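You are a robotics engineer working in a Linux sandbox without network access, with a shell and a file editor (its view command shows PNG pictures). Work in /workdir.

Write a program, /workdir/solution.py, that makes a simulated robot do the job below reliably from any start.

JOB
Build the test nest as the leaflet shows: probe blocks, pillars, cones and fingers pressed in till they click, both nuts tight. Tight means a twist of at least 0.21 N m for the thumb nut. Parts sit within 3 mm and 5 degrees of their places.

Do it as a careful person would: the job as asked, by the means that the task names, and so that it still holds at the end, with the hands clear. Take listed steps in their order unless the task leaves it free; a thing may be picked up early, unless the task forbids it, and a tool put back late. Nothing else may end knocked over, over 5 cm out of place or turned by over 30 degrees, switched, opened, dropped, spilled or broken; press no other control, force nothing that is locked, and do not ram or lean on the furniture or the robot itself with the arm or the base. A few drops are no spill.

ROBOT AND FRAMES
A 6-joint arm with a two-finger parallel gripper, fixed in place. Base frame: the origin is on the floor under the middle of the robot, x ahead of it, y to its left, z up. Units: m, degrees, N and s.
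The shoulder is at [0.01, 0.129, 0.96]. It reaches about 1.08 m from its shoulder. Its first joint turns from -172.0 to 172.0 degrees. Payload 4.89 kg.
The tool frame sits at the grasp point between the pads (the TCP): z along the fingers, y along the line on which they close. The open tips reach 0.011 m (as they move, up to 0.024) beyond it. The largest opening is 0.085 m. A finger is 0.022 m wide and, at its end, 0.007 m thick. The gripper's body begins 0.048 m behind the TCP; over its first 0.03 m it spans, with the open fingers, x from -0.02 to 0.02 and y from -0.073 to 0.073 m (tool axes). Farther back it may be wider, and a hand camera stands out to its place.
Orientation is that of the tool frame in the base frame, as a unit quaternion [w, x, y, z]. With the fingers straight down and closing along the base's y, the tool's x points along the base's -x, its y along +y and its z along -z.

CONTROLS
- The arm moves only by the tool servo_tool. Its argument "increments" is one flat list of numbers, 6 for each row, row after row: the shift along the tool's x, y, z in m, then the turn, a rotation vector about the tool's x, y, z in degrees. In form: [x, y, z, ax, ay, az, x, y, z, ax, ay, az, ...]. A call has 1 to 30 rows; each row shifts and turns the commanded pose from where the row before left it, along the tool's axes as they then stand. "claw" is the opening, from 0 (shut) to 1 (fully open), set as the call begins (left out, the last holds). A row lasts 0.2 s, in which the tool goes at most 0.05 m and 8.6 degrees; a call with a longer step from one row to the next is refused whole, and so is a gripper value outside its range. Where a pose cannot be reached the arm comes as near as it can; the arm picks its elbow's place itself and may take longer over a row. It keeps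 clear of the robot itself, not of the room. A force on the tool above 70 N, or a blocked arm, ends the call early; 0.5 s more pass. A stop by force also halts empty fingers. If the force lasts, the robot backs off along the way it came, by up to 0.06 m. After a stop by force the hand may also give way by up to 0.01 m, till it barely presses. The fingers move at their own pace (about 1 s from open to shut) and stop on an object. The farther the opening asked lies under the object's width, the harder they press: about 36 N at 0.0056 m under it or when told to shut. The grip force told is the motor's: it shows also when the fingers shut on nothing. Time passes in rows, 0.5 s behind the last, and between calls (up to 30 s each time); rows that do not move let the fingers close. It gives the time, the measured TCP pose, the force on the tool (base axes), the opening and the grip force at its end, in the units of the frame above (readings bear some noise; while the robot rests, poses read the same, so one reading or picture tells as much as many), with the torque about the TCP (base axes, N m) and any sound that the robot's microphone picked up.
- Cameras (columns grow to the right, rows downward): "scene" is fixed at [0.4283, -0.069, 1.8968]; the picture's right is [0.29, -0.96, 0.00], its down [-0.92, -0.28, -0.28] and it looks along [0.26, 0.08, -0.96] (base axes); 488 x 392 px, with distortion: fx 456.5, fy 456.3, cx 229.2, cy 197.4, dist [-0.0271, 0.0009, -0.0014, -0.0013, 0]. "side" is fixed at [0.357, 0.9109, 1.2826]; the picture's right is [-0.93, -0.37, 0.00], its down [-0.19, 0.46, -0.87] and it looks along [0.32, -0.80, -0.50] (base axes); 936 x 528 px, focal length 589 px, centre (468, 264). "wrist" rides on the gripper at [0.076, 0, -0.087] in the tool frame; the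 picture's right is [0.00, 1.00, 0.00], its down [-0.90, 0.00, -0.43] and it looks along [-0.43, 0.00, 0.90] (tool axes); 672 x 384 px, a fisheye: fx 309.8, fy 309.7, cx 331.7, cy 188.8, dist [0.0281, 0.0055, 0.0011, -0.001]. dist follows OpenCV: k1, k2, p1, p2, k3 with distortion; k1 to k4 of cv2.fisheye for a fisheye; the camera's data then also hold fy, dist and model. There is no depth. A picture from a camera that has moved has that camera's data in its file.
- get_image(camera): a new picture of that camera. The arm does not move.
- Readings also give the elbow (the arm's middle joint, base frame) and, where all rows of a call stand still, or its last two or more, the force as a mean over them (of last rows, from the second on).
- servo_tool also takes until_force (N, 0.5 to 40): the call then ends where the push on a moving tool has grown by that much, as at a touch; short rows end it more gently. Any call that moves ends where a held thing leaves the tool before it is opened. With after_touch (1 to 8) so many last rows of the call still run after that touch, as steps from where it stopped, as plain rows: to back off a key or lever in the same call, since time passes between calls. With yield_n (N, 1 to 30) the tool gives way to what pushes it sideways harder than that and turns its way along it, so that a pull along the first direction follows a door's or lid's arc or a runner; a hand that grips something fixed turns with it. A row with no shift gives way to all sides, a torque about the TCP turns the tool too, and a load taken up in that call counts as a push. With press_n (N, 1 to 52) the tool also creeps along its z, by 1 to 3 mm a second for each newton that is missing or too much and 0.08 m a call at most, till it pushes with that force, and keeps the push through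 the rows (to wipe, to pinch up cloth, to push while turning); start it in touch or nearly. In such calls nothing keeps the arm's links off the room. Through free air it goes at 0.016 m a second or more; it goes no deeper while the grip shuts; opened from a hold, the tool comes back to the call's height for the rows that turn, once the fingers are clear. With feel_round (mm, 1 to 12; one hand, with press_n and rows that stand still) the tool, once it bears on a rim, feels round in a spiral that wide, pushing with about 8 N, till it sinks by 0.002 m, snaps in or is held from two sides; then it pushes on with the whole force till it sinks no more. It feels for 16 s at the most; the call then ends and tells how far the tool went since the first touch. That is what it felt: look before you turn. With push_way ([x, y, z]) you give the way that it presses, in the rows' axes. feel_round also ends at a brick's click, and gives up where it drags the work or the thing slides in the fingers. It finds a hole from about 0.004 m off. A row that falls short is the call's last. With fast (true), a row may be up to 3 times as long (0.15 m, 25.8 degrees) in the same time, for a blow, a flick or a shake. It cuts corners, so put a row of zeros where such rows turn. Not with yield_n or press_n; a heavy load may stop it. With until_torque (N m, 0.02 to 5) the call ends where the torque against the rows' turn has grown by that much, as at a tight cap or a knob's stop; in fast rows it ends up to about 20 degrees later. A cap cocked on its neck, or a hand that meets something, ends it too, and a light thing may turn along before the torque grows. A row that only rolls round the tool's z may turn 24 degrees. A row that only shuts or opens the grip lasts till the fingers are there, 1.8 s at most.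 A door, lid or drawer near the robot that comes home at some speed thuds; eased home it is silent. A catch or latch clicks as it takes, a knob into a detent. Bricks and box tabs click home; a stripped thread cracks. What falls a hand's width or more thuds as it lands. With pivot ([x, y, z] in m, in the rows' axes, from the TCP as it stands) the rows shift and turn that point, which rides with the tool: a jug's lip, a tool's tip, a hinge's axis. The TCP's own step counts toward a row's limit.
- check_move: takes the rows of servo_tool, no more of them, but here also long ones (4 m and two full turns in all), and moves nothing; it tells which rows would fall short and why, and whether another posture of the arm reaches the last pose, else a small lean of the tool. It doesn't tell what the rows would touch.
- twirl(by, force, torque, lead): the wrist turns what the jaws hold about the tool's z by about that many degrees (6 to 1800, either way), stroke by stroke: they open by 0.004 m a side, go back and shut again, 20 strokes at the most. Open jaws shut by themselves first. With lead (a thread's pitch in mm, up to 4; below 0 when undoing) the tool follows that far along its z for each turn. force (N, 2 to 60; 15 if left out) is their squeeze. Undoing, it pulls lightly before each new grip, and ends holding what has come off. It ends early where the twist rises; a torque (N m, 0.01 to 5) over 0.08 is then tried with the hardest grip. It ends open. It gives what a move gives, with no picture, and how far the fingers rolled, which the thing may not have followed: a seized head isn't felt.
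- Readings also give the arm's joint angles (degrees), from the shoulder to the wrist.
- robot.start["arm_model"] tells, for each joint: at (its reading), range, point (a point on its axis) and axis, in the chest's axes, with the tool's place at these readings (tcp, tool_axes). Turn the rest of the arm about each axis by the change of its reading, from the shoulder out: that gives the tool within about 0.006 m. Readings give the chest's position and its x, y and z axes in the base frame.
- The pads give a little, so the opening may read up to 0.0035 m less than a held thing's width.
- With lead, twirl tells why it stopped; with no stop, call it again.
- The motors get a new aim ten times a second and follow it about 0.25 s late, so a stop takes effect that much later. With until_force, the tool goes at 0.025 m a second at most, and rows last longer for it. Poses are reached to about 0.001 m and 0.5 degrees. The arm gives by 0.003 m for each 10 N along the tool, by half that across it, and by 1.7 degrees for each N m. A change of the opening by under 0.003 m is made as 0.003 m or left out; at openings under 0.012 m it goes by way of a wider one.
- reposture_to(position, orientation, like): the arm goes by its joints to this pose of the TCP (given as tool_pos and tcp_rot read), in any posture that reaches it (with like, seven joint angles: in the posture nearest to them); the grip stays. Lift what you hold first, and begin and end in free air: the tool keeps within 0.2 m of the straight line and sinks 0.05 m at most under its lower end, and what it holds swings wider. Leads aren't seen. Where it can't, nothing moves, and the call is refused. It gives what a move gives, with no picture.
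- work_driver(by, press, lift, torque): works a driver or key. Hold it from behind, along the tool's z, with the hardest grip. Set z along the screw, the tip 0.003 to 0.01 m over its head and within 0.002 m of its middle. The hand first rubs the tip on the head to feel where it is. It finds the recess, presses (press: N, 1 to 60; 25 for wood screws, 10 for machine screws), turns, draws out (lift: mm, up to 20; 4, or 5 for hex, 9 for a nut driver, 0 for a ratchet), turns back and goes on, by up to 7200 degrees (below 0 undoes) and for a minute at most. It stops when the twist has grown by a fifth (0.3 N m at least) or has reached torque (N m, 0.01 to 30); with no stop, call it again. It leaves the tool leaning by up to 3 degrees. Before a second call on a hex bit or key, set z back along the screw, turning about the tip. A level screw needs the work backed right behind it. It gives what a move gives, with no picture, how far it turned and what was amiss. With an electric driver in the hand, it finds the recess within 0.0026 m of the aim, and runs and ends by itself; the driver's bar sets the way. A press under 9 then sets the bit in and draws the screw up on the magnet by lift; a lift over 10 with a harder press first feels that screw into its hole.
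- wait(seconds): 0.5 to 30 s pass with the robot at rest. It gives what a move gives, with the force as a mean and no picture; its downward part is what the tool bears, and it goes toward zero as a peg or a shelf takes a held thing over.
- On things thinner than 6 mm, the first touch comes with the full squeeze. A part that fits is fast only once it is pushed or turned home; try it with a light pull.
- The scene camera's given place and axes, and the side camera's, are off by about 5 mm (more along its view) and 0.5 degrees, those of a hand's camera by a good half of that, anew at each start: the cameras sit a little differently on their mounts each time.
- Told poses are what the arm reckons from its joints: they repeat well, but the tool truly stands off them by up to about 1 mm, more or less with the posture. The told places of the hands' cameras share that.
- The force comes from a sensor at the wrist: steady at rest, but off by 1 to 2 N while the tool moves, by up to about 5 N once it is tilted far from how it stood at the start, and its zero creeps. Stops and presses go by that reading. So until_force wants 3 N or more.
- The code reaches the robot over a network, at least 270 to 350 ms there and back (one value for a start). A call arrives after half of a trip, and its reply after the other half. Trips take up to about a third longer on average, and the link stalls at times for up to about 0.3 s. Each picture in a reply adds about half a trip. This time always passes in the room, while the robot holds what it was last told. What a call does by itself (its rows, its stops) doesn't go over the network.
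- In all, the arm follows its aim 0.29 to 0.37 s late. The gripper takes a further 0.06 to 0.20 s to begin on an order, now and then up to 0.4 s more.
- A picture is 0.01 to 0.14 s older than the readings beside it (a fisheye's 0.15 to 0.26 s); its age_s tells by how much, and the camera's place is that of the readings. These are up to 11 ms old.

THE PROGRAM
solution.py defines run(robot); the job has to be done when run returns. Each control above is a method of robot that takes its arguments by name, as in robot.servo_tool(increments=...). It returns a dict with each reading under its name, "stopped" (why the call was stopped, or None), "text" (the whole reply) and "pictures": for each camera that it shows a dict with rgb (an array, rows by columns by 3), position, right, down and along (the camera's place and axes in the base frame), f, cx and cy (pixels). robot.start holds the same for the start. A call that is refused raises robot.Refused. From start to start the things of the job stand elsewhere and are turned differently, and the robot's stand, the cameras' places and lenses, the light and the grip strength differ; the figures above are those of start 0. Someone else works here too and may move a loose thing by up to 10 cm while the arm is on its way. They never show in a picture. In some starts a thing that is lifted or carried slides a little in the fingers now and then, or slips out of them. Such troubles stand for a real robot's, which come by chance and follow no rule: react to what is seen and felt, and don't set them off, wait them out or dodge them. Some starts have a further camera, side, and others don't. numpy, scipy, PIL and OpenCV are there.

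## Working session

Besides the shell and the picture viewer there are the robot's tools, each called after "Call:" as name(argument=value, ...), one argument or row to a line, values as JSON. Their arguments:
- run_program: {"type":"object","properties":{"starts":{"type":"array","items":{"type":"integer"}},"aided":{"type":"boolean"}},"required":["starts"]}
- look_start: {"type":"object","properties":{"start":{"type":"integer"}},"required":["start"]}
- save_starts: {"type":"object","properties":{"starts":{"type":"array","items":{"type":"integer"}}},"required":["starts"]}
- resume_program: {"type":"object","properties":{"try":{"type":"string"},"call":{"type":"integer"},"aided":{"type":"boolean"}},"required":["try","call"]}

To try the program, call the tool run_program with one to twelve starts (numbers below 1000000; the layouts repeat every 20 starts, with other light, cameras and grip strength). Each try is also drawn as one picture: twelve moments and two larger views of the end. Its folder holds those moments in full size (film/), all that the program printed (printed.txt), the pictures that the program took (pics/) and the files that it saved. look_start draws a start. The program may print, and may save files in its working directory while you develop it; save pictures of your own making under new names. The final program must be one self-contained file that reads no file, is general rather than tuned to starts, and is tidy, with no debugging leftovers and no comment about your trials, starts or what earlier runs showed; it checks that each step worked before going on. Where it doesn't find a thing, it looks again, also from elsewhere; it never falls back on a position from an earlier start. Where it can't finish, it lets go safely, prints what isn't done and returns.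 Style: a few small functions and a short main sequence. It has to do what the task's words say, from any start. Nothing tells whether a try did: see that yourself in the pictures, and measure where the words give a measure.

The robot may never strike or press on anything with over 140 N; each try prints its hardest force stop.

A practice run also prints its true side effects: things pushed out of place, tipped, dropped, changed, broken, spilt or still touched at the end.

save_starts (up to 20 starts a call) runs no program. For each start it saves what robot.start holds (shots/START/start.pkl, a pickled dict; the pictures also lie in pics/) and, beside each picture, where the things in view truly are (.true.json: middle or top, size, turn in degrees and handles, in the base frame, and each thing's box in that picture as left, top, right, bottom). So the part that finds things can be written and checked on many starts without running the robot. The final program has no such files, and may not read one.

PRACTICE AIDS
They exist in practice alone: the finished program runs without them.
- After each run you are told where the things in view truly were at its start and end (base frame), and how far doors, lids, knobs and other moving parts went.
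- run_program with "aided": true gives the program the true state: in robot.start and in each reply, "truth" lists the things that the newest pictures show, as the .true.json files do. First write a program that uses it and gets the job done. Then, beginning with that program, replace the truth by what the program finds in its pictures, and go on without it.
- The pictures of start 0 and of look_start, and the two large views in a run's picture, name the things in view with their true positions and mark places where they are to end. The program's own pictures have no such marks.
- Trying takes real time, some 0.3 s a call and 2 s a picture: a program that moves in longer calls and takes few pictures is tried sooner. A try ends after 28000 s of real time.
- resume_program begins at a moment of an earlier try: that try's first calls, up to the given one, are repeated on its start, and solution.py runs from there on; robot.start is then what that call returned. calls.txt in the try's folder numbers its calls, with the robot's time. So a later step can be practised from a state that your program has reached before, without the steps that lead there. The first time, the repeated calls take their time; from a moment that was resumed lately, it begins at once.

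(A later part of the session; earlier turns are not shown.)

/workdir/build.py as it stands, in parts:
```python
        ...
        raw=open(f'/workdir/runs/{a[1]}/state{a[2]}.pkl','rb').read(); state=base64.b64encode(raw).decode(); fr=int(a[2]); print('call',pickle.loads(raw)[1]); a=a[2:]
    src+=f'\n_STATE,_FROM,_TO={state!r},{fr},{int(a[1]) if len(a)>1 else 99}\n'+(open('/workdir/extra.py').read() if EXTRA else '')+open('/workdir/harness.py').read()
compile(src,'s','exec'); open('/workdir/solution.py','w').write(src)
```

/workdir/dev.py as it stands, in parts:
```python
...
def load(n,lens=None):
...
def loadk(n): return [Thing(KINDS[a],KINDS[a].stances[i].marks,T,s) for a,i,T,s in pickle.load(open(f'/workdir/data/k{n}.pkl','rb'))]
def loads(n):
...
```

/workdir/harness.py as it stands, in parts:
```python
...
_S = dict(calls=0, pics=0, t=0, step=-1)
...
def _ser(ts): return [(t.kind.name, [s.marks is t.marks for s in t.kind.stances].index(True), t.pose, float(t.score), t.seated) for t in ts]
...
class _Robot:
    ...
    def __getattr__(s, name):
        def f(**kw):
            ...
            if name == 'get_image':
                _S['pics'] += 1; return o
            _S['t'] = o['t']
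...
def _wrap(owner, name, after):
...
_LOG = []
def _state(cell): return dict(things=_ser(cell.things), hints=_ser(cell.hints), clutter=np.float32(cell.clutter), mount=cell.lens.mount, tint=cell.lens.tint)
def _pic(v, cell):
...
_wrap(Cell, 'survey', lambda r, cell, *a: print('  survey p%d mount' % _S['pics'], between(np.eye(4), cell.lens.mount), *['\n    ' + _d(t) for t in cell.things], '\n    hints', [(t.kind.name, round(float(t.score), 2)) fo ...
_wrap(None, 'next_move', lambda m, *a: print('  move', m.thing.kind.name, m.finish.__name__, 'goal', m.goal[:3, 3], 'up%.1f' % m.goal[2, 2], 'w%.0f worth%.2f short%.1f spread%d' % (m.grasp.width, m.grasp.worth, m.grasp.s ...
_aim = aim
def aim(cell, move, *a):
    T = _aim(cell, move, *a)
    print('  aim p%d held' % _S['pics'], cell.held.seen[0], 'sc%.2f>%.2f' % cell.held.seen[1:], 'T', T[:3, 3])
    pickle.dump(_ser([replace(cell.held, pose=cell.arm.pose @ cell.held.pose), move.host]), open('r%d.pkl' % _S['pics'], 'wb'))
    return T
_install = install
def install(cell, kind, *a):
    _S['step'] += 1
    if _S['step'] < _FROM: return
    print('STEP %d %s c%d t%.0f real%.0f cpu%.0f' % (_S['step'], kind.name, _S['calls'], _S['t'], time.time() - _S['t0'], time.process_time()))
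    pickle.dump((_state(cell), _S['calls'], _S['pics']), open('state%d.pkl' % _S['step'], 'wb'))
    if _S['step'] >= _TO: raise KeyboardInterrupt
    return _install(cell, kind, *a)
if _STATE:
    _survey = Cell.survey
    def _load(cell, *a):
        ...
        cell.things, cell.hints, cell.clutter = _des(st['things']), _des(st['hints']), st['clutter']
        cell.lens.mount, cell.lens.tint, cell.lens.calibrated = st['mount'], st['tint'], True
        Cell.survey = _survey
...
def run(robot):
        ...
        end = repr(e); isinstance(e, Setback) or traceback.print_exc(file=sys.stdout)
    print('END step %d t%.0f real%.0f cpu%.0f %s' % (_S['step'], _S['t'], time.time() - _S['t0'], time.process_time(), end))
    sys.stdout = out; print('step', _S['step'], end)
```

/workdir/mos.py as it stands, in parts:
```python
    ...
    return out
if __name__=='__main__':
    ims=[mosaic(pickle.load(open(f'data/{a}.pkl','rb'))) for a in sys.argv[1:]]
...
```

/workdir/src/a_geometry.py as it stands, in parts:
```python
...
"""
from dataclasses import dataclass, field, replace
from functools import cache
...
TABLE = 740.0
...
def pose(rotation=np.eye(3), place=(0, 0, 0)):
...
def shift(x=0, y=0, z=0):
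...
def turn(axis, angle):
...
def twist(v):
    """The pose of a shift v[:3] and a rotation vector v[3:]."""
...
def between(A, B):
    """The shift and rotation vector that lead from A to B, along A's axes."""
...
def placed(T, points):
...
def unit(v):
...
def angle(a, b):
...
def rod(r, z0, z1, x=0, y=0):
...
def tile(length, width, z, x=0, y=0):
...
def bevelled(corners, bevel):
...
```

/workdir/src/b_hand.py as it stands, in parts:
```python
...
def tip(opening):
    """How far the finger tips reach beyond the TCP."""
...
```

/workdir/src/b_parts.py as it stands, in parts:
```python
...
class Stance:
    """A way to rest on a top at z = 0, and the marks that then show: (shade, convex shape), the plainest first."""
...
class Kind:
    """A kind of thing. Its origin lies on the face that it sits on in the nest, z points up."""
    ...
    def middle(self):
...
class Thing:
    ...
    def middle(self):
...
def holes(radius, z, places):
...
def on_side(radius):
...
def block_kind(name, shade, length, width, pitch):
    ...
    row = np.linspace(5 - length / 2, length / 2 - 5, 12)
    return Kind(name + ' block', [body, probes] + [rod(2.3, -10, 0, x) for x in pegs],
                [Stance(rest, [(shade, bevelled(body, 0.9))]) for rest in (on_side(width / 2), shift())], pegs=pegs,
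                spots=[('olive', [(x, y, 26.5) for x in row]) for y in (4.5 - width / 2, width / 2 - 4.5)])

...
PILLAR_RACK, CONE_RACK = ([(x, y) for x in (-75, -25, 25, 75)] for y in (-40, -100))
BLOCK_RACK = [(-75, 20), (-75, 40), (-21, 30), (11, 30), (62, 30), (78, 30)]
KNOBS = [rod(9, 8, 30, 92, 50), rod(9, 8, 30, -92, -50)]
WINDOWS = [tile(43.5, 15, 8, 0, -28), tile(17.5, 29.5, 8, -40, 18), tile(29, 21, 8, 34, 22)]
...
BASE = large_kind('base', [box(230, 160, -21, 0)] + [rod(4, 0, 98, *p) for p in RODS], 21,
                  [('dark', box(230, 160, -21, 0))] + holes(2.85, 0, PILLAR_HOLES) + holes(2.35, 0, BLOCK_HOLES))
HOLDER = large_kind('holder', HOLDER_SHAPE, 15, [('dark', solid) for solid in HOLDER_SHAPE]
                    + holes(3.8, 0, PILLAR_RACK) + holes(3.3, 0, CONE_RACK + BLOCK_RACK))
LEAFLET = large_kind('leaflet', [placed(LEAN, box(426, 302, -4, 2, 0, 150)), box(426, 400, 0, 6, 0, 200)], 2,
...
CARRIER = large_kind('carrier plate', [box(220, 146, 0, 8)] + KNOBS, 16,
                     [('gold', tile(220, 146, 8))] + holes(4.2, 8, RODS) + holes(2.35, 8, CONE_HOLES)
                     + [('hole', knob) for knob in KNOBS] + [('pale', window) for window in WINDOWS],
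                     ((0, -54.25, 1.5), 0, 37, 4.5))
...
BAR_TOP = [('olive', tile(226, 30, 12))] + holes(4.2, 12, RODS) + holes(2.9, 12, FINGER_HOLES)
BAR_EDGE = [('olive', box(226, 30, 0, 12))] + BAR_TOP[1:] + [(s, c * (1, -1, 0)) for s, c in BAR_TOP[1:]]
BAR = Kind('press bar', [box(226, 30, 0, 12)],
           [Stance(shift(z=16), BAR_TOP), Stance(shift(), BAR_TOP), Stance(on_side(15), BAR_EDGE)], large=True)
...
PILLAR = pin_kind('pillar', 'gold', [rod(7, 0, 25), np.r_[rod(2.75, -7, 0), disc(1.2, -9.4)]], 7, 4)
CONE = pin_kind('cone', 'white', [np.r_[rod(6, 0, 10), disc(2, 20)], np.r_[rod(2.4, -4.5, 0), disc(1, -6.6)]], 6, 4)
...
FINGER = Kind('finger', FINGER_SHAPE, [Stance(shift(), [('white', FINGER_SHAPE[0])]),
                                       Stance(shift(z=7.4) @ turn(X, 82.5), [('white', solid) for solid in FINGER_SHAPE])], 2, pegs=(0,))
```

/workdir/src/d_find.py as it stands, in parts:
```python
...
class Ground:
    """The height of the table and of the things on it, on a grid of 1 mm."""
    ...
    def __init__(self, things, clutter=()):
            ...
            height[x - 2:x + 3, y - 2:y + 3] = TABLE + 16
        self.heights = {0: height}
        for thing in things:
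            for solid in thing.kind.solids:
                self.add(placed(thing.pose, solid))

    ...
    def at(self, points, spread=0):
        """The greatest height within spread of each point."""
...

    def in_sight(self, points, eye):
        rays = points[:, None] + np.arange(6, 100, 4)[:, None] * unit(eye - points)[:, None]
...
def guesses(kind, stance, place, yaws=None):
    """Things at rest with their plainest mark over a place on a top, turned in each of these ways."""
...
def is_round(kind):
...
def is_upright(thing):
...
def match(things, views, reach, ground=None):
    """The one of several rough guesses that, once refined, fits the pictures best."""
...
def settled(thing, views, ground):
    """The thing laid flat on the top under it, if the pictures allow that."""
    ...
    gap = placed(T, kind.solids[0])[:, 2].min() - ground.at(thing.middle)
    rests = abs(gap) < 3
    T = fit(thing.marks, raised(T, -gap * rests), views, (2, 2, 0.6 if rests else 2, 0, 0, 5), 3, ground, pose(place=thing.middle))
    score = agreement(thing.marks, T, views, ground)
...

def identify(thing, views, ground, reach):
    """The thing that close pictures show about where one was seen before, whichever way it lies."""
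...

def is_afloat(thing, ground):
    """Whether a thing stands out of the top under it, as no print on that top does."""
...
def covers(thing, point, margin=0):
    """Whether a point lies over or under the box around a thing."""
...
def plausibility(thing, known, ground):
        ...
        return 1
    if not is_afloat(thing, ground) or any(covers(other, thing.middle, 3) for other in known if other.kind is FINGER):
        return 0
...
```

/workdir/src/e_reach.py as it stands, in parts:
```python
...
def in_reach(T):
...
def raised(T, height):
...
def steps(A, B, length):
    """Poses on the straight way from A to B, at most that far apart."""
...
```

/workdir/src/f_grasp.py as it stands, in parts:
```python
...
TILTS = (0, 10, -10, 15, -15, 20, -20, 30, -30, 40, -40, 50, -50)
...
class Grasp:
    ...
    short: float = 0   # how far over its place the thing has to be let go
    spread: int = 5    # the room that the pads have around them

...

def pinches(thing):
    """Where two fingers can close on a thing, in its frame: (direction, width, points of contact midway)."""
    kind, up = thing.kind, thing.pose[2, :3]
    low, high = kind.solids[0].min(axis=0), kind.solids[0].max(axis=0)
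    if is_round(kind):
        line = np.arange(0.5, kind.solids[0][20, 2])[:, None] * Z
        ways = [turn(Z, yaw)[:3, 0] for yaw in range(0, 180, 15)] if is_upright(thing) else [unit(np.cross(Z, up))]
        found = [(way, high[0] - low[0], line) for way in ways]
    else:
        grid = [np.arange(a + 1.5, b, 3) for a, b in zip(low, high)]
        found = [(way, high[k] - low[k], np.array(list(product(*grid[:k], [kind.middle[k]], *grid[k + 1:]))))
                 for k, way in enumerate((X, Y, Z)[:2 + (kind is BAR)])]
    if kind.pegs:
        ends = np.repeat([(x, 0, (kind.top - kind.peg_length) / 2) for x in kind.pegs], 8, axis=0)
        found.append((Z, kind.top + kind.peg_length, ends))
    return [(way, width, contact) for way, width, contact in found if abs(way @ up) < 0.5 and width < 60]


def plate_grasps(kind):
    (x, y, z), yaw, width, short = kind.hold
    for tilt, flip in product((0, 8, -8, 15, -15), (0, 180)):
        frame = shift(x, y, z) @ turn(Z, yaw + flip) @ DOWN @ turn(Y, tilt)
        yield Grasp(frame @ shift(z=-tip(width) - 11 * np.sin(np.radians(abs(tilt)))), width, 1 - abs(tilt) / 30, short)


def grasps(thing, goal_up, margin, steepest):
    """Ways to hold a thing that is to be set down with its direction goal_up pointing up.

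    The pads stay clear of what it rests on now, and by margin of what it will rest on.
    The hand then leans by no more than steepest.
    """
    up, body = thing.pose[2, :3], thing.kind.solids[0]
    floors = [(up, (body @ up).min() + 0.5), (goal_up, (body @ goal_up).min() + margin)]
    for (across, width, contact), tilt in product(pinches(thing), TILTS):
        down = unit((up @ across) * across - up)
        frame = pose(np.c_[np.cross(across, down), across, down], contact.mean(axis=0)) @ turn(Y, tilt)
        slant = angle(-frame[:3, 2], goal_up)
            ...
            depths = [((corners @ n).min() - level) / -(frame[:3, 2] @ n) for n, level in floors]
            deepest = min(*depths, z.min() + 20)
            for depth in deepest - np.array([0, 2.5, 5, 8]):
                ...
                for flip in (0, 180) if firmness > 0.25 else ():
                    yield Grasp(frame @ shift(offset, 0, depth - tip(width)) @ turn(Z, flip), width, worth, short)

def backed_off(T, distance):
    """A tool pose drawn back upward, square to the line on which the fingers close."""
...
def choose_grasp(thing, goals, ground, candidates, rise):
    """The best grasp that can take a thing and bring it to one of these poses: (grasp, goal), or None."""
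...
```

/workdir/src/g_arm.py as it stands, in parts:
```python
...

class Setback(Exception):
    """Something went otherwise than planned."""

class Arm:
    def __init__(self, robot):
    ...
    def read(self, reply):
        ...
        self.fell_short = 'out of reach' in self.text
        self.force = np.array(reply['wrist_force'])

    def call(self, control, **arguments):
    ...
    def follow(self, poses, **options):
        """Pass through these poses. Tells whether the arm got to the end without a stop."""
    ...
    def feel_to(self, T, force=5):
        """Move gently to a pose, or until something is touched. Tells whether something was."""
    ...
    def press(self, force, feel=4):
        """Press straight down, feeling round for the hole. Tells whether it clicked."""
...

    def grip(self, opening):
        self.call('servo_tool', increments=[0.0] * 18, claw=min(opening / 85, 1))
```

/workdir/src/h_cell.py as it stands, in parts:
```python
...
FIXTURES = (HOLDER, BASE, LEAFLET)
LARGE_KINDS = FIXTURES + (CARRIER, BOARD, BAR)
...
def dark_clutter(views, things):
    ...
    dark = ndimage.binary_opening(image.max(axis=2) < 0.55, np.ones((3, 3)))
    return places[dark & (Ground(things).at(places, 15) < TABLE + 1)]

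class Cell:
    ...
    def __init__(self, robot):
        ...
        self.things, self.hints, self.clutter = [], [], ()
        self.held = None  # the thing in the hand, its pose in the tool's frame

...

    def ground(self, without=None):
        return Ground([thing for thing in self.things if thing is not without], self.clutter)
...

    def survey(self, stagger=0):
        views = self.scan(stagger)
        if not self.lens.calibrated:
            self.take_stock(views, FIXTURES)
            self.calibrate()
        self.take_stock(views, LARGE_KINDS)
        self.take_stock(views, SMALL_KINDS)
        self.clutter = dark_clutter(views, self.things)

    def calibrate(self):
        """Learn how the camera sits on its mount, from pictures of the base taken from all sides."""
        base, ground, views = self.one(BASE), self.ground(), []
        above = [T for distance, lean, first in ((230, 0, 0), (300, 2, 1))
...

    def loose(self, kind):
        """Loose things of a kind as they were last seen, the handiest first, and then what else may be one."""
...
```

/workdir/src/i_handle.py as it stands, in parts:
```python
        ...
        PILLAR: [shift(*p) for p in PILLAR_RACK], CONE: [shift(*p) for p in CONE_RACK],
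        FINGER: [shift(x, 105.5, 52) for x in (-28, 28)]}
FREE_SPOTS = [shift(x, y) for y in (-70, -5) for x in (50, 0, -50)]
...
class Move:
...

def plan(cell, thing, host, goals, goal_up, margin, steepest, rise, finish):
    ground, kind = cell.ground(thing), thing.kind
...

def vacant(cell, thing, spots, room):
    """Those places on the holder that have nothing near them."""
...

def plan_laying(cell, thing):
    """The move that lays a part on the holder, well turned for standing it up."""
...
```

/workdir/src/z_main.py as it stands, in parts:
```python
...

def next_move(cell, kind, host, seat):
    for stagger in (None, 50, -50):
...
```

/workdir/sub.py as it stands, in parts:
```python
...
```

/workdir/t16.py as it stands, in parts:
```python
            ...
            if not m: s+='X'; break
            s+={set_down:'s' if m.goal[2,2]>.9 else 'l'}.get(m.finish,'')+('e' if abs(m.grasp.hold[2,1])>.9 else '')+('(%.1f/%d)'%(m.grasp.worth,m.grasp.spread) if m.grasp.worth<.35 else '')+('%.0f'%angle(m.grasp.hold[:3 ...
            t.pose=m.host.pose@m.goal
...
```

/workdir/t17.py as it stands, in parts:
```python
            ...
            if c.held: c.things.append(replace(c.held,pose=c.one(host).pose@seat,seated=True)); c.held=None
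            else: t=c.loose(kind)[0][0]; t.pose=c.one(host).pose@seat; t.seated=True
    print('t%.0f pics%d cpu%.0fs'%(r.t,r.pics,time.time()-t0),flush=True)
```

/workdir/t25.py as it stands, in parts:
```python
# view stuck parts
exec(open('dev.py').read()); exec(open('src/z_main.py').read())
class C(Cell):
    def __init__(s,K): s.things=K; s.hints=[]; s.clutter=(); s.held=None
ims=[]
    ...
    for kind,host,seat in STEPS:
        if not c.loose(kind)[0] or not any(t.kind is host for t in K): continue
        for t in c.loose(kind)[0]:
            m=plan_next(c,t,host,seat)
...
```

```bash
cd /workdir; cp -r src /tmp/src_bak1; cat > e1.py <<'EOF'
from sub import *
# parts
sub('a_geometry.py',"from dataclasses","from contextlib import suppress\nfrom dataclasses")
sub('b_parts.py',"""    return Kind(name + ' block', [body, probes] + [rod(2.3, -10, 0, x) for x in pegs],
                [Stance(rest, [(shade, bevelled(body, 0.9))]) for rest in (on_side(width / 2), shift())], pegs=pegs,""",
"""    rests = on_side(width / 2), shift(), shift(z=length / 2) @ turn(Y, 90)
    return Kind(name + ' block', [body, probes] + [rod(2.3, -10, 0, x) for x in pegs],
                [Stance(rest, [(shade, bevelled(body, 0.9))]) for rest in rests], pegs=pegs,""")
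sub('b_parts.py',"KNOBS = [","FINGER_RACK = [(-28, 105.5), (28, 105.5)]\nKNOBS = [")
sub('b_parts.py',"holes(3.3, 0, CONE_RACK + BLOCK_RACK))","holes(3.3, 0, CONE_RACK + BLOCK_RACK) + holes(3.8, 52, FINGER_RACK))")
sub('i_handle.py',"[shift(x, 105.5, 52) for x in (-28, 28)]","[shift(*p, 52) for p in FINGER_RACK]")
# ground
sub('d_find.py',"""        self.heights = {0: height}
""","""        self.heights = {0: height}
        self.holes = [placed(thing.pose, shape.mean(axis=0)) for thing in things
                      for shade, shape in thing.marks if shade == 'hole']
""")
sub('d_find.py',"""    def in_sight(""","""    def takes(self, thing, within=4):
        \"\"\"Whether there is a hole under each of a thing's pegs.\"\"\"
        return all(any(norm((placed(thing.pose, X * x) - hole)[:2]) < within for hole in self.holes)
                   for x in thing.kind.pegs)

    def in_sight(""")
cut('d_find.py',"def identify(","def is_afloat","""def likely_poses(thing, ground):
    \"\"\"The ways in which a thing may lie about where it was last seen.\"\"\"
    kind, rough = thing.kind, [replace(thing)]
    if kind is BAR:
        level = shift(*thing.middle) @ turn(Z, np.degrees(np.arctan2(*thing.pose[1::-1, 0])))
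        rough += [Thing(BAR, BAR_EDGE if roll else BAR_TOP, level @ turn(X, roll) @ shift(*-BAR.middle), seated=thing.seated)
                  for roll in (0, -25, 25)]
    elif not kind.large:
        place = np.r_[thing.middle[:2], ground.at(thing.middle)]
        rough += [guess for stance in kind.stances for guess in guesses(kind, stance, place)]
    return [guess for guess in rough if not (kind is CONE and is_upright(guess) and not ground.takes(guess, 12))] or rough


def identify(thing, views, ground, reach):
    \"\"\"The thing that close pictures show about where one was seen before, whichever way it lies.

    One that stands with no holes for its pegs is taken to stand on its head.
    \"\"\"
    found = settled(match(likely_poses(thing, ground), views, reach, ground), views, ground)
    if is_upright(found) and not ground.takes(found):
        found.pose = found.pose @ shift(*found.kind.middle) @ turn(X, 180) @ shift(*-found.kind.middle)
        found.score *= found.kind is not CONE
    return found


""")
sub('d_find.py',"""    if not is_afloat(thing, ground) or any(""","""    if thing.kind is CONE and is_upright(thing) and not ground.takes(thing, 6):
        return 0
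    if not is_afloat(thing, ground) or any(""")
sub('d_find.py',"rests = abs(gap) < 3\n","rests = abs(gap) < 3 or -5 < gap < 0\n")
# grasps
cut('f_grasp.py',"def pinches(","def plate_grasps","""def pinches(thing):
    \"\"\"Where two fingers can close on a thing, in its frame: (direction, width, points of contact midway).\"\"\"
    kind, up = thing.kind, thing.pose[2, :3]
    low, high = kind.solids[0].min(axis=0), kind.solids[0].max(axis=0)
    if is_round(kind):
        line = np.arange(0.5, kind.solids[0][20, 2])[:, None] * Z
        ways = [turn(Z, yaw)[:3, 0] for yaw in range(0, 180, 15)] if abs(up[2]) > 0.9 else [unit(np.cross(Z, up))]
        found = [(way, high[0] - low[0], line) for way in ways]
    else:
        grid = [np.arange(a + 1.5, b, 3) for a, b in zip(low, high)]
        found = [(way, high[k] - low[k], np.array(list(product(*grid[:k], [kind.middle[k]], *grid[k + 1:]))))
                 for k, way in enumerate((X, Y, Z)[:2 + (kind is BAR)])]
    if kind.pegs:
        ends = np.repeat([(x, 0, (kind.top - kind.peg_length) / 2) for x in kind.pegs], 8, axis=0)
        found.append((Z, kind.top + kind.peg_length, ends))
    return [(way, width, contact) for way, width, contact in found if abs(way @ up) < 0.55 and width < 60]


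def rough_pinches(thing):
    \"\"\"Pinches for a round thing that lies hemmed in: askew, or by the ends of its body, above the peg.\"\"\"
    kind, up = thing.kind, thing.pose[2, :3]
    if not is_round(kind) or abs(up[2]) > 0.5:
        return
    corners, length = np.concatenate(kind.solids), kind.solids[0][20, 2]
    across = unit(np.cross(Z, up)), np.linspace(1, length - 1, 6), 30
    lengthwise = Z, np.repeat([-kind.peg_length, kind.top], 3), 24
    for (way, stretch, most), share in product((across, lengthwise), (-1, -0.5, 0.5, 1)):
        askew, contact = placed(turn(up, share * most), way), stretch[:, None] * Z
        low, high = (corners @ askew).min(), (corners @ askew).max()
        if high - low < 60:
            yield askew, high - low, contact + askew * ((low + high) / 2 - contact.mean(axis=0) @ askew)
    if kind is PILLAR:
        yield Z, length, np.tile(kind.middle + 5.3 * up, (6, 1))


""")
cut('f_grasp.py',"def grasps(","        down = unit(","""def grasps(thing, goal_up, margin, steepest, rough):
    \"\"\"Ways to hold a thing that is to be set down with its direction goal_up pointing up.

    The pads stay clear of what it rests on now, and by margin of what it will rest on.
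    The hand then leans by no more than steepest.
    \"\"\"
    up, body = thing.pose[2, :3], thing.kind.solids[0]
    floors = [(up, (body @ up).min() + 0.5), (goal_up, (body @ goal_up).min() + margin)]
    for (across, width, contact), tilt in product((rough_pinches if rough else pinches)(thing), TILTS):
        above_peg = rough and across is Z
""")
sub('f_grasp.py',"deepest = min(*depths, z.min() + 20)","deepest = min(*depths, z.min() + (2 - 11 * abs(np.sin(np.radians(tilt))) if above_peg else 20))")
sub('f_grasp.py',"turn(Z, flip), width, worth, short)","turn(Z, flip), width, worth, short, rough)")
sub('f_grasp.py',"    spread: int = 5 ","    rough: bool = False  # the thing may turn as the fingers close\n    spread: int = 5 ")
sub('f_grasp.py',"""4.5)

""","""4.5)

    def pads(self, T):
        \"\"\"Where the open finger tips are when the thing is at pose T.\"\"\"
        return placed(T @ self.hold, [(0, side * (self.opening / 2 + 3), tip(self.opening)) for side in (-1, 1)])

""")
# arm
sub('g_arm.py',"""        self.force = np.array(reply['wrist_force'])
""","""        self.is_empty = self.opening < 4
""")
sub('g_arm.py',"""    def grip(""","""    def twirl(self, by):
        \"\"\"Turn a nut along its thread. Tells whether it has become tight.\"\"\"
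        self.call('twirl', by=by, force=20, torque=NUT_TORQUE, lead=np.sign(by) * NUT_PITCH)
        return 'rose to the torque' in self.text

    def grip(""")
sub('g_arm.py',"class Setback","NUT_PITCH, NUT_TORQUE = 1.25, 0.3\n\n\nclass Setback")
# cell
sub('h_cell.py',"Ground(things).at(places, 15)","Ground(things).at(places, 20)")
sub('h_cell.py',"""        self.held = None  #""","""        self.misses = []  # where finger tips came down in vain
        self.held = None  #""")
cut('h_cell.py',"    def survey(","    def calibrate","""    def survey(self, stagger=0):
        views = self.scan(stagger)
        if not self.lens.calibrated:
            self.take_stock(views, FIXTURES)
            self.calibrate()
        self.take_stock(views, LARGE_KINDS)
        for kind in FIXTURES:
            self.one(kind).seated = True
        self.take_stock(views, SMALL_KINDS)
        self.clutter = dark_clutter(views, self.things)

""")
cut('h_cell.py',"    def loose(",None,"""    def relocate(self, host):
        \"\"\"Look whether the holder or the nest has been moved, with all that sits on it.\"\"\"
        known = self.things
        found = self.inspect(host)
        self.things = known
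        x, y, _, _, _, yaw = between(host.pose, found.pose) if found else np.zeros(6)
        if np.hypot(x, y) > 2 or abs(yaw) > 1:
            change = host.pose @ shift(x, y) @ turn(Z, yaw) @ inv(host.pose)
            for thing in [thing for thing in known if covers(host, thing.middle) and thing.middle[2] > TABLE + 7]:
                thing.pose = change @ thing.pose

    def missed(self, thing):
        \"\"\"How often the fingers have tried in vain to take a thing where it is.\"\"\"
        return sum(norm(miss - thing.middle) < 30 for miss in self.misses) // 2

    def loose(self, kind):
        \"\"\"Loose things of a kind as they were last seen, the handiest first, and then what else may be one.\"\"\"
        things = [thing for thing in self.things if thing.kind is kind and not thing.seated]
        things.sort(key=lambda thing: -thing.score - (abs(thing.pose[2, 2]) > 0.9) - covers(self.one(BASE), thing.middle))
        hints = [hint for hint in self.hints if hint.kind is kind]
        return sorted(things + hints, key=lambda thing: self.missed(thing) // 2)
""")
# handling
cut('i_handle.py',"def plan(","def vacant","""def plan(cell, thing, host, goals, goal_up, margin, steepest, rise, finish, rough=False):
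    kind = thing.kind
    candidates = list(plate_grasps(kind) if kind.hold else grasps(thing, goal_up, margin, steepest, rough))
    for grasp in candidates if cell.missed(thing) else ():
        grasp.worth -= 0.2 * (norm(grasp.pads(thing.pose)[:, None] - cell.misses, axis=2) < 4).sum()
    choice = choose_grasp(thing, [host.pose @ goal for goal in goals], cell.ground(thing), candidates, rise)
    return choice and Move(thing, choice[0], host, inv(host.pose) @ choice[1], rise, finish)


""")
cut('i_handle.py',"def plan_laying(",None,"""def lying_sides(thing):
    \"\"\"Those of a thing's directions that may point up when it is laid down. A bar is let go past its tipping point.\"\"\"
    up = thing.pose[2, :3]
    if thing.kind is BAR:
        return [placed(turn(X, roll), up) for roll in (40, -40)]
    if is_round(thing.kind):
        return [unit(up * (1, 1, 0))] if abs(up[2]) < 0.9 else [X, Y, -X, -Y]
    return [Y * np.sign(up[1])] if abs(up[1]) > 0.5 else [Y, -Y]


def plan_laying(cell, thing, rough=False):
    \"\"\"The move that lays a part on the holder, well turned for what follows.\"\"\"
    kind, moves = thing.kind, []
    spots = [shift(0, -40)] if kind.large else vacant(cell, thing, FREE_SPOTS, 15)[:2]
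    for side in lying_sides(thing):
        level = unit(np.cross(side, Z))
        lying = np.array([level, np.cross(side, level), side])
        rest = pose(lying, -lying @ kind.middle + Z * np.ptp(kind.solids[0] @ side) / 2)
        yaws = (0, 180) if kind.large else (0, 30, -30, 60, -60) + (90, -90, 180) * (abs(side @ thing.pose[2, :3]) < 0.5)
        goals = [spot @ turn(Z, yaw) @ rest for spot in spots for yaw in yaws]
        moves.append(plan(cell, thing, cell.one(HOLDER), goals, side, 0.5, 55, 25 + kind.peg_length / 2, set_down, rough))
    return max(filter(None, moves), key=lambda move: move.grasp.worth, default=None)


def plan_next(cell, thing, host, seat):
    \"\"\"The next move for a part: to its seat if it stands ready, else onto the holder.\"\"\"
    move = plan_fitting(cell, thing, cell.one(host), seat)
    if move or thing.kind.hold:
        return move
    standing = None if thing.kind.large else plan_standing(cell, thing)
    enough = 0 if thing.kind is CONE else 0.35
    if standing and (is_upright(thing) or standing.grasp.worth > enough or covers(cell.one(HOLDER), thing.middle, -20)):
        return standing
    laying = plan_laying(cell, thing)
    if standing and not (laying and laying.grasp.worth > standing.grasp.worth + 0.2):
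        return standing
    return laying or plan_laying(cell, thing, rough=True)


# ------------------------------------------------------------------ carrying moves out

def pick(cell, move):
    \"\"\"Take a thing as planned and lift it clear.\"\"\"
    arm, thing, grasp = cell.arm, move.thing, move.grasp
    T = thing.pose @ grasp.hold
    arm.grip(grasp.opening)
    cell.go(backed_off(T, 32), cell.ground())
    if arm.feel_to(T):
        arm.move(backed_off(arm.pose, 1))
    short = arm.pose[2, 3] - T[2, 3]
    reached = short < (3.5 if is_round(thing.kind) or thing.kind.hold else 7)
    if reached:
        arm.grip(0)
    if not reached or not (5 if grasp.rough else grasp.width - 4.5) < arm.opening < grasp.width + 2:
        trouble = f'shut to {arm.opening:.1f} mm on' if reached else f'stopped {short:.0f} mm short of'
        cell.misses += list(grasp.pads(thing.pose))
        arm.grip(grasp.opening)
        arm.move(backed_off(arm.pose, 45))
        raise Setback(f'the fingers {trouble} the {thing.kind.name}')
    in_hand = inv(arm.pose) @ thing.pose
    in_hand[1, 3] = inv(grasp.hold)[1, 3]
    cell.things.remove(thing)
    cell.held = replace(thing, pose=in_hand)
    arm.move(raised(arm.pose, max(45, thing.kind.peg_length + 10)))


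def aim(cell, move):
    \"\"\"Hang the held thing over its goal and see whether it has slid. Gives the tool's pose for that goal.\"\"\"
    arm, held, goal = cell.arm, cell.held, move.host.pose @ move.goal
    cell.go(raised(goal @ inv(held.pose), move.rise), cell.ground())
    if arm.is_empty:
        raise Setback(f'the {held.kind.name} has slipped out')
    view, T = cell.picture(), arm.pose @ held.pose
    seen = fit(held.marks, T, [view], (1.5, 0.3, 3, 0, 1, 0), 8, frame=arm.pose @ shift(z=tip(arm.opening) - 5))
    if norm(seen[:3, 3] - T[:3, 3]) > 3.5:
        held.pose = inv(arm.pose) @ seen
    return goal @ inv(held.pose)


def let_go(cell, move, seated):
    \"\"\"Open the fingers, note that the held thing is at its goal, and draw the hand up.\"\"\"
    arm, thing = cell.arm, replace(cell.held, pose=move.host.pose @ move.goal, seated=seated, score=1)
    if arm.is_empty:
        raise Setback(f'the {thing.kind.name} has slipped out')
    arm.grip(move.grasp.opening)
    cell.things.append(thing)
    cell.held = None
    clear = backed_off(arm.pose, max(move.rise, 45))
    if not arm.follow(steps(arm.pose, clear, 40)):
        arm.follow(steps(arm.pose, clear, 10))
    return thing


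def set_down(cell, move):
    arm, depth = cell.arm, move.thing.kind.peg_length * (move.goal[2, 2] > 0.9)
    T = aim(cell, move)
    arm.move(raised(T, depth + 4))
    arm.feel_to(raised(T, move.grasp.short - 1), 4)
    if depth and arm.pose[2, 3] - T[2, 3] > (depth + move.grasp.short) / 2 and not arm.is_empty:
        arm.press(10)
    let_go(cell, move, False)


def press_in(cell, move):
    arm = cell.arm
    for _ in range(3):
        T = aim(cell, move)
        arm.move(raised(T, move.rise - 11))
        clicked = arm.press(25)
        if not clicked and abs(arm.pose[2, 3] - T[2, 3]) < 2.5 and not arm.is_empty:
            clicked = arm.press(32, feel=0) or arm.feel_to(raised(arm.pose, 6), 6)
        if clicked:
            arm.is_empty = False
            let_go(cell, move, True)
            return
        arm.move(raised(arm.pose, move.rise))
    raise Setback(f'the {move.thing.kind.name} did not click')


def lower_on(cell, move):
    arm = cell.arm
    T = aim(cell, move)
    arm.move(raised(T, move.rise - 10))
    for _ in range(4):
        arm.feel_to(raised(T, move.grasp.short - 1), 5)
        if arm.pose[2, 3] - T[2, 3] < move.grasp.short + 2.5 or arm.is_empty:
            return check_seat(cell, let_go(cell, move, True))
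        arm.press(10)
        T[:2, 3] = arm.pose[:2, 3]
    arm.move(raised(T, move.rise))
    raise Setback(f'the {move.thing.kind.name} did not go down')


def check_seat(cell, thing):
    \"\"\"Look whether a plate lies where it was let go. If it does not, it counts as loose again.\"\"\"
    if not thing.kind.large:
        return
    known = cell.things
    found = cell.inspect(thing)
    off = between(thing.pose, found.pose) if found else np.zeros(6)
    if norm(off[:3]) > 3.5 or norm(off[3:]) > 4:
        found.seated = False
        raise Setback(f'the {thing.kind.name} does not sit right')
    cell.things = known


def screw_on(cell, move):
    arm = cell.arm
    T = aim(cell, move)
    arm.move(raised(T, move.rise - 10))
    arm.feel_to(raised(T, 3), 4)
    if arm.pose[2, 3] - T[2, 3] > 9 and not arm.is_empty:
        arm.press(8)
    if arm.is_empty or not 2 < arm.pose[2, 3] - T[2, 3] < 10.5:
        arm.move(raised(T, move.rise))
        raise Setback('the thumb nut did not go onto its rod')
    for _ in range(7):
        if arm.twirl(1800):
            if arm.pose[2, 3] - T[2, 3] < 4.5:
                let_go(cell, move, True)
                return
            arm.twirl(-360)
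    let_go(cell, move, False)
    raise Unfinished('the thumb nut does not get tight')


def put_back(cell, move):
    \"\"\"Return the held thing to where it was taken from, or else lower it until it touches and let it go.\"\"\"
    arm, holder = cell.arm, cell.one(HOLDER)
    with suppress(Setback):
        set_down(cell, replace(move, host=holder, goal=inv(holder.pose) @ move.thing.pose,
                               rise=24 + move.thing.kind.peg_length, grasp=replace(move.grasp, short=0)))
    if cell.held and not arm.is_empty:
        arm.feel_to(raised(arm.pose, TABLE - arm.pose[2, 3]))
        arm.grip(move.grasp.opening)
        arm.follow(steps(arm.pose, backed_off(arm.pose, 60), 20))


def find_fallen(cell):
    \"\"\"Look for the thing that has left the hand, first under it and then everywhere.\"\"\"
    thing, cell.held = replace(cell.held, pose=cell.arm.pose @ cell.held.pose), None
    thing.pose = raised(thing.pose, cell.ground().at(thing.middle) + 8 - thing.middle[2])
    if not cell.inspect(thing):
        cell.survey()


def carry_out(cell, move):
    try:
        pick(cell, move)
        move.finish(cell, move)
    except Setback:
        if cell.held and not cell.arm.is_empty:
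            put_back(cell, move)
        if cell.held:
            find_fallen(cell)
        raise
""")
sub('g_arm.py',"class Arm:",'''class Unfinished(Exception):
    """The job cannot be brought any further."""


class Arm:''')
cut('z_main.py',"def next_move(",None,'''def making_room(cell, things):
    """Moves that would take away a loose neighbour of one of these things."""
    for other in list(cell.things):
        if not other.kind.large and not other.seated and other not in things and any(
                covers(thing, other.middle, 45) for thing in things):
            other = cell.inspect(other)
            yield other and (plan_standing(cell, other) or plan_laying(cell, other) or plan_laying(cell, other, True))


def next_move(cell, kind, host, seat):
    """Look for a part of a kind, all over the table if need be, and plan its next move."""
    for stagger in (None, 50, -50, 0):
        if stagger is not None:
            cell.survey(stagger)
        hemmed_in = []
        for thing in filter(None, map(cell.inspect, cell.loose(kind))):
            if cell.missed(thing) < 2 or stagger is not None:
                move = plan_next(cell, thing, host, seat)
                if move:
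                    return move
                hemmed_in.append(thing)
        for move in filter(None, making_room(cell, hemmed_in)):
            return move
    raise Unfinished(f'no {kind.name} can be taken')


def install(cell, kind, host, seat):
    """Move parts until one more of a kind sits in the nest."""
    before = cell.seated(kind)
    for attempt in range(14):
        try:
            if attempt in (4, 8):
                cell.relocate(cell.one(HOLDER))
                cell.relocate(cell.one(CARRIER if cell.seated(CARRIER) else BASE))
            carry_out(cell, next_move(cell, kind, host, seat))
        except Setback as setback:
            print(f'Trying again: {setback}.')
        if cell.seated(kind) > before:
            return
    raise Unfinished(f'the {kind.name} could not be fitted')


def find_things(cell):
    for stagger in (0, 50, -50):
        try:
            return cell.survey(stagger)
        except Setback as setback:
            print(f'Looking again: {setback}.')
    raise Unfinished('the base, the holder and the leaflet were not all found')


def run(robot):
    cell, done = Cell(robot), 0
    try:
        find_things(cell)
        for step in STEPS:
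            install(cell, *step)
            done += 1
        print('The test nest is built.')
    except Unfinished as reason:
        print(f'Stopped: {reason}. Not fitted: {", ".join(kind.name for kind, _, _ in STEPS[done:])}.')
    with suppress(Setback):
        cell.arm.move(raised(cell.arm.pose, 80))
''')
sub('h_cell.py',"    def ground(self,","    def seated(self, kind):\n        return sum(thing.seated for thing in self.things if thing.kind is kind)\n\n    def ground(self,")
# harness
s=open('harness.py').read()
i=s.index("_aim = aim"); j=s.index("_install = install")
s=s[:i]+'''_aim = aim
_wrap(None, 'fit', lambda r, marks, T, views, *a, **k: _S.__setitem__('fit', (marks, T, r, views)))
def aim(cell, move, *a):
    T = _aim(cell, move, *a); m, A, B, V = _S['fit']
    print('  aim p%d held' % _S['pics'], between(A, B), 'sc%.2f>%.2f' % (agreement(m, A, V), agreement(m, B, V)), 'T', T[:3, 3])
    _tr(replace(cell.held, pose=A))
    pickle.dump(_ser([replace(cell.held, pose=cell.arm.pose @ cell.held.pose), move.host]), open('r%d.pkl' % _S['pics'], 'wb'))
    return T
def _tr(t):
    if t is None or not _S.get('truth'): return
    P = placed(t.pose, np.concatenate(t.kind.solids)); c = (P.min(0) + P.max(0)) / 2
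    L = [x for x in _S['truth'] if t.kind.name.split()[0] in x['name']]
    if L:
        x = min(L, key=lambda x: norm(1000 * np.array(x['centre']) - c)); print('  truth', x['name'], 1000 * np.array(x['centre']) - c, 'tilt', x.get('tilt'), 'size', x.get('size'))
_wrap(Cell, 'inspect', lambda r, *a: _tr(r))
'''+s[j:]
s=s.replace("_S['pics'] += 1; return o","_S['pics'] += 1; _S['truth'] = o.get('truth'); return o")
s=s.replace("'mount', between","'mount', between").replace("mount=cell.lens.mount, tint=cell.lens.tint)","mount=cell.lens.mount, tint=cell.lens.tint, misses=cell.misses)")
s=s.replace("cell.lens.mount, cell.lens.tint, cell.lens.calibrated =","cell.misses = st.get('misses', [])\n        for k in FIXTURES: cell.one(k).seated = True\n        cell.lens.mount, cell.lens.tint, cell.lens.calibrated =")
s=s.replace("'w%.0f worth%.2f short%.1f spread%d' % (m.grasp.width,","'rough' * m.grasp.rough, 'w%.0f worth%.2f short%.1f spread%d' % (m.grasp.width,")
s=s.replace("    print('END step","""    if robot.start.get('truth'):
        o = robot.get_image(camera='wrist'); pickle.dump(o.get('truth'), open('endtruth.pkl', 'wb'))
    print('END step""")
open('harness.py','w').write(s)
for f in ('t16.py','t17.py','t25.py'):
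    s=open(f).read().replace("c.loose(kind)[0][0]","c.loose(kind)[0]  ").replace("c.loose(kind)[0]:","c.loose(kind):").replace("not c.loose(kind)[0] or","not c.loose(kind) or").replace("s.held=None","s.held=None; s.misses=[]"); open(f,'w').write(s)
EOF
python e1.py; sed -i 's/s+={set_down/s+="r"*m.grasp.rough+{set_down/' t16.py; export OMP_NUM_THREADS=1 OPENBLAS_NUM_THREADS=1; python t16.py 0 2 3 > o1.txt & python t16.py 10 18 4 > o2.txt; wait; cat o1.txt o2.txt
```

```text
0: 10: Traceback (most recent call last):
  File "/workdir/t16.py", line 12, in <module>
    m=plan_next(c,t,host,seat)
  File "<string>", line 1278, in plan_next
  File "<string>", line 1263, in plan_laying
TypeError: can't multiply sequence by non-int of type 'numpy.bool'
Traceback (most recent call last):
  File "/workdir/t16.py", line 12, in <module>
    m=plan_next(c,t,host,seat)
  File "<string>", line 1278, in plan_next
  File "<string>", line 1263, in plan_laying
TypeError: can't multiply sequence by non-int of type 'numpy.bool'
```

```bash
cd /workdir; cat > e1.py <<'EOF'
from sub import *
cut('i_handle.py',"def plan_laying(","def plan_next",'''def plan_laying(cell, thing, rough=False):
    """The move that lays a part on the holder, if possible well turned for standing it up."""
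    kind, holder = thing.kind, cell.one(HOLDER)
    spots = [shift(0, -40)] if kind.large else vacant(cell, thing, FREE_SPOTS, 15)[:2]
    for yaws in [(0, 180)] if kind.large else [(0, 30, -30, 60, -60), (90, -90, 180)]:
        moves = []
        for side in lying_sides(thing):
            level = unit(np.cross(side, Z))
            lying = np.array([level, np.cross(side, level), side])
            rest = pose(lying, -lying @ kind.middle + Z * np.ptp(kind.solids[0] @ side) / 2)
            goals = [spot @ turn(Z, yaw) @ rest for spot in spots for yaw in yaws]
            moves.append(plan(cell, thing, holder, goals, side, 0.5, 55, 25, set_down, rough))
        if any(moves):
            return max(filter(None, moves), key=lambda move: move.grasp.worth)
    return None


''')
EOF
python e1.py; export OMP_NUM_THREADS=1 OPENBLAS_NUM_THREADS=1; python t16.py 0 2 3 > o1.txt & python t16.py 10 18 4 > o2.txt; wait; cat o1.txt o2.txt
```

```text
0: red:les yel:ls pil:rle(0.2/1)s pil:rle(0.3/3)s pil:les con:s(0.1/5)70 con:s(0.1/5)70 con:s(0.1/5)70 con:ls(0.1/5)70 26s
2: yel:ls pil:les pil:ls con:les(0.1/5)70 con:s(0.1/5)70 con:s(0.1/5)70 con:ls(0.1/5)70 32s
3: red:ls yel:ls pil:rls pil:les pil:ls con:ls(0.1/5)70 con:s(0.1/5)70 con:s(0.1/5)70 24s
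10: yel:les pil:l(0.0/1)s pil:ls con:rle(0.1/1)s(0.1/5)70 con:ls(0.1/5)70 con:ls(0.1/5)70 23s
18: pil:ls con:ls(0.1/5)70 con:s(0.1/5)70 con:s(0.1/5)70 con:s(0.1/5)70 pre:leX 24s
4: red:ls yel:ls blu:ls pil:ls pil:les pil:le(0.3/1)s con:ls(0.1/5)70 19s
```

```bash
cd /workdir; cat > t17.py <<'EOF'
# kinematic mock: checks planning and routes on the cached layouts
exec(open('dev.py').read()); exec(open('src/z_main.py').read())
import traceback
class Mock:
    class Refused(Exception): pass
    def __init__(s,n):
        s.start=pickle.load(open(f'shots/{n}/start.pkl','rb')); s.T=Arm(s).pose; s.o=85; s.t=0; s.pics=0; s.cell=None; s.width=0; s.floor=-1
    def reply(s,text='',stopped=None):
        x,y,z,w=Rotation.from_matrix(s.T[:3,:3]).as_quat()
        return dict(tcp_rot=[w,x,y,z],tool_pos=s.T[:3,3]/1000,opening=s.o/1000,stopped=stopped,text=text,wrist_force=[0,0,0],ft_torque=[0,0,0],t=s.t)
    def servo_tool(s,increments,claw=None,**k):
        R=np.reshape(increments,(-1,6)); assert len(R)<=30; s.t+=.2*len(R)+.85
        for r in R:
            assert norm(r[:3])<=.05 and (norm(r[3:])<=8.6), r
            s.T=s.T@twist(r*(1000,1000,1000,1,1,1))
            if not in_reach(s.T): print('[unreach]',end='')
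        if claw is not None: s.o=max(claw*85,s.width if claw==0 and s.T[2,3]<s.zgrip+3 else 0); s.t+=.5
        return s.reply('heard: snap' if 'press_n' in k else '')
    def twirl(s,**k): s.t+=200; return s.reply('rose to the torque')
    def get_image(s,camera): s.pics+=1; s.t+=.5; return dict(pictures=dict(wrist=s.start['pictures']['wrist']))
fit=lambda m,T,*a,**k:T
agreement=lambda *a,**k:1
def identify(t,*a):
    if t.kind is BAR and 30<angle(t.pose[:3,2],Z)<150 and t.score==1 and not 80<angle(t.pose[:3,2],Z)<100: t=likely_poses(t,None)[1]; t.pose[2,3]=755
    return replace(t,score=1)
_pick=pick
def pick(cell,move):
    r=cell.arm.robot; r.width=move.grasp.width; r.zgrip=(move.thing.pose@move.grasp.hold)[2,3]; _pick(cell,move); r.zgrip=-1; r.moves+=1
def nosurvey(*a): raise Setback('stuck')
Cell.survey=nosurvey
def setup(n):
    K=[t for t in loadk(n+100) if t.score>.56 and not(t.kind is BAR and n in(11,13,19)) and not (t.kind is CONE and t.middle[2]>756) or t.kind is BASE]
    for t in K:
        if t.kind is FINGER: t.pose[2,3]=807
    r=Mock(n); r.zgrip=-1; r.moves=0; c=Cell(r); c.things=K; c.clutter=dark_clutter(loads(n)[1],K)
    return r,c
if __name__=='__main__':
  for n in map(int,sys.argv[1:]):
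    r,c=setup(n); t0=time.time(); print(n,end=': '); K=c.things; c.things=[]
    print('scan',len(c.scan(0)),end=' '); c.things=K; p=r.pics; c.calibrate(); print('cal',r.pics-p,end=' ')
    for kind,host,seat in STEPS:
        if not c.loose(kind) or not any(t.kind is host for t in c.things): continue
        try:
            b=c.seated(kind)
            for i in range(4):
                carry_out(c,next_move(c,kind,host,seat))
                if c.seated(kind)>b: break
            else: raise Setback('loop')
        except Setback as e:
            print('[%s: %s @%s]'%(kind.name,e,[f.name for f in traceback.extract_tb(e.__traceback__)][1:-1]),end=' ')
            if c.held: c.things.append(replace(c.held,pose=c.one(host).pose@seat,seated=True)); c.held=None
            else: t=c.loose(kind)[0]; t.pose=c.one(host).pose@seat; t.seated=True
    print('t%.0f moves%d pics%d cpu%.0fs'%(r.t,r.moves,r.pics,time.time()-t0),flush=True)
EOF
export OMP_NUM_THREADS=1 OPENBLAS_NUM_THREADS=1; python t17.py 0 2 3 4 6 8 > o1.txt & python t17.py 10 18 15 7 12 17 > o2.txt; wait; cat o1.txt o2.txt
```

```text
0: scan 18 cal 8 t1700 moves38 pics146 cpu64s
2: scan 18 cal 8 [unreach][unreach][unreach][unreach]t1601 moves36 pics140 cpu71s
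3: scan 18 cal 8 t1572 moves35 pics137 cpu66s
4: scan 18 cal 8 t1470 moves32 pics128 cpu59s
6: scan 18 cal 8 t1496 moves33 pics131 cpu63s
8: scan 18 cal 8 [unreach][unreach][unreach][unreach]t1613 moves37 pics143 cpu78s
10: scan 18 cal 8 t1536 moves34 pics134 cpu57s
18: scan 18 cal 8 t1533 moves33 pics131 cpu60s
15: scan 18 cal 8 t1583 moves36 pics140 cpu69s
7: scan 18 cal 8 t1585 moves36 pics140 cpu72s
12: scan 18 cal 8 t1542 moves34 pics134 cpu65s
17: scan 18 cal 8 t1582 moves35 pics137 cpu76s
```

```bash
cd /workdir; sed -i "s/print('\[unreach\]',end='')/print('[unreach',joints_for(s.T).round(),[f.name for f in traceback.extract_stack()][2:-3],end=']')/" t17.py; export OMP_NUM_THREADS=1 OPENBLAS_NUM_THREADS=1; python t17.py 2 > o1.txt & python t17.py 8 > o2.txt; wait; cat o1.txt o2.txt
```

```text
2: scan 18 cal 8 [unreach [ 22.  79.  11.  89. 107. -90.] ['inspect', 'look', 'go', 'travel']][unreach [ 22.  79.  11.  89. 107. -90.] ['inspect', 'look', 'go', 'travel']][unreach [-35.  79.  11.  91. 107. -93.] ['inspect', 'look', 'go', 'travel']][unreach [-35.  79.  11.  91. 107. -93.] ['inspect', 'look', 'go', 'travel']]t1601 moves36 pics140 cpu76s
8: scan 18 cal 8 [unreach [ 50.  86.  12.  29. 132. -14.] ['set_down', 'feel_to']][unreach [ 50.  86.  12.  29. 132. -14.] ['set_down', 'let_go']][unreach [ 50.  86.  12.  29. 132. -14.] ['set_down', 'let_go']][unreach [ 50.  86.  12.  29. 132. -14.] ['set_down', 'let_go']]t1613 moves37 pics143 cpu75s
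```

```bash
cd /workdir; python build.py dev
```

```text
(no output)
```

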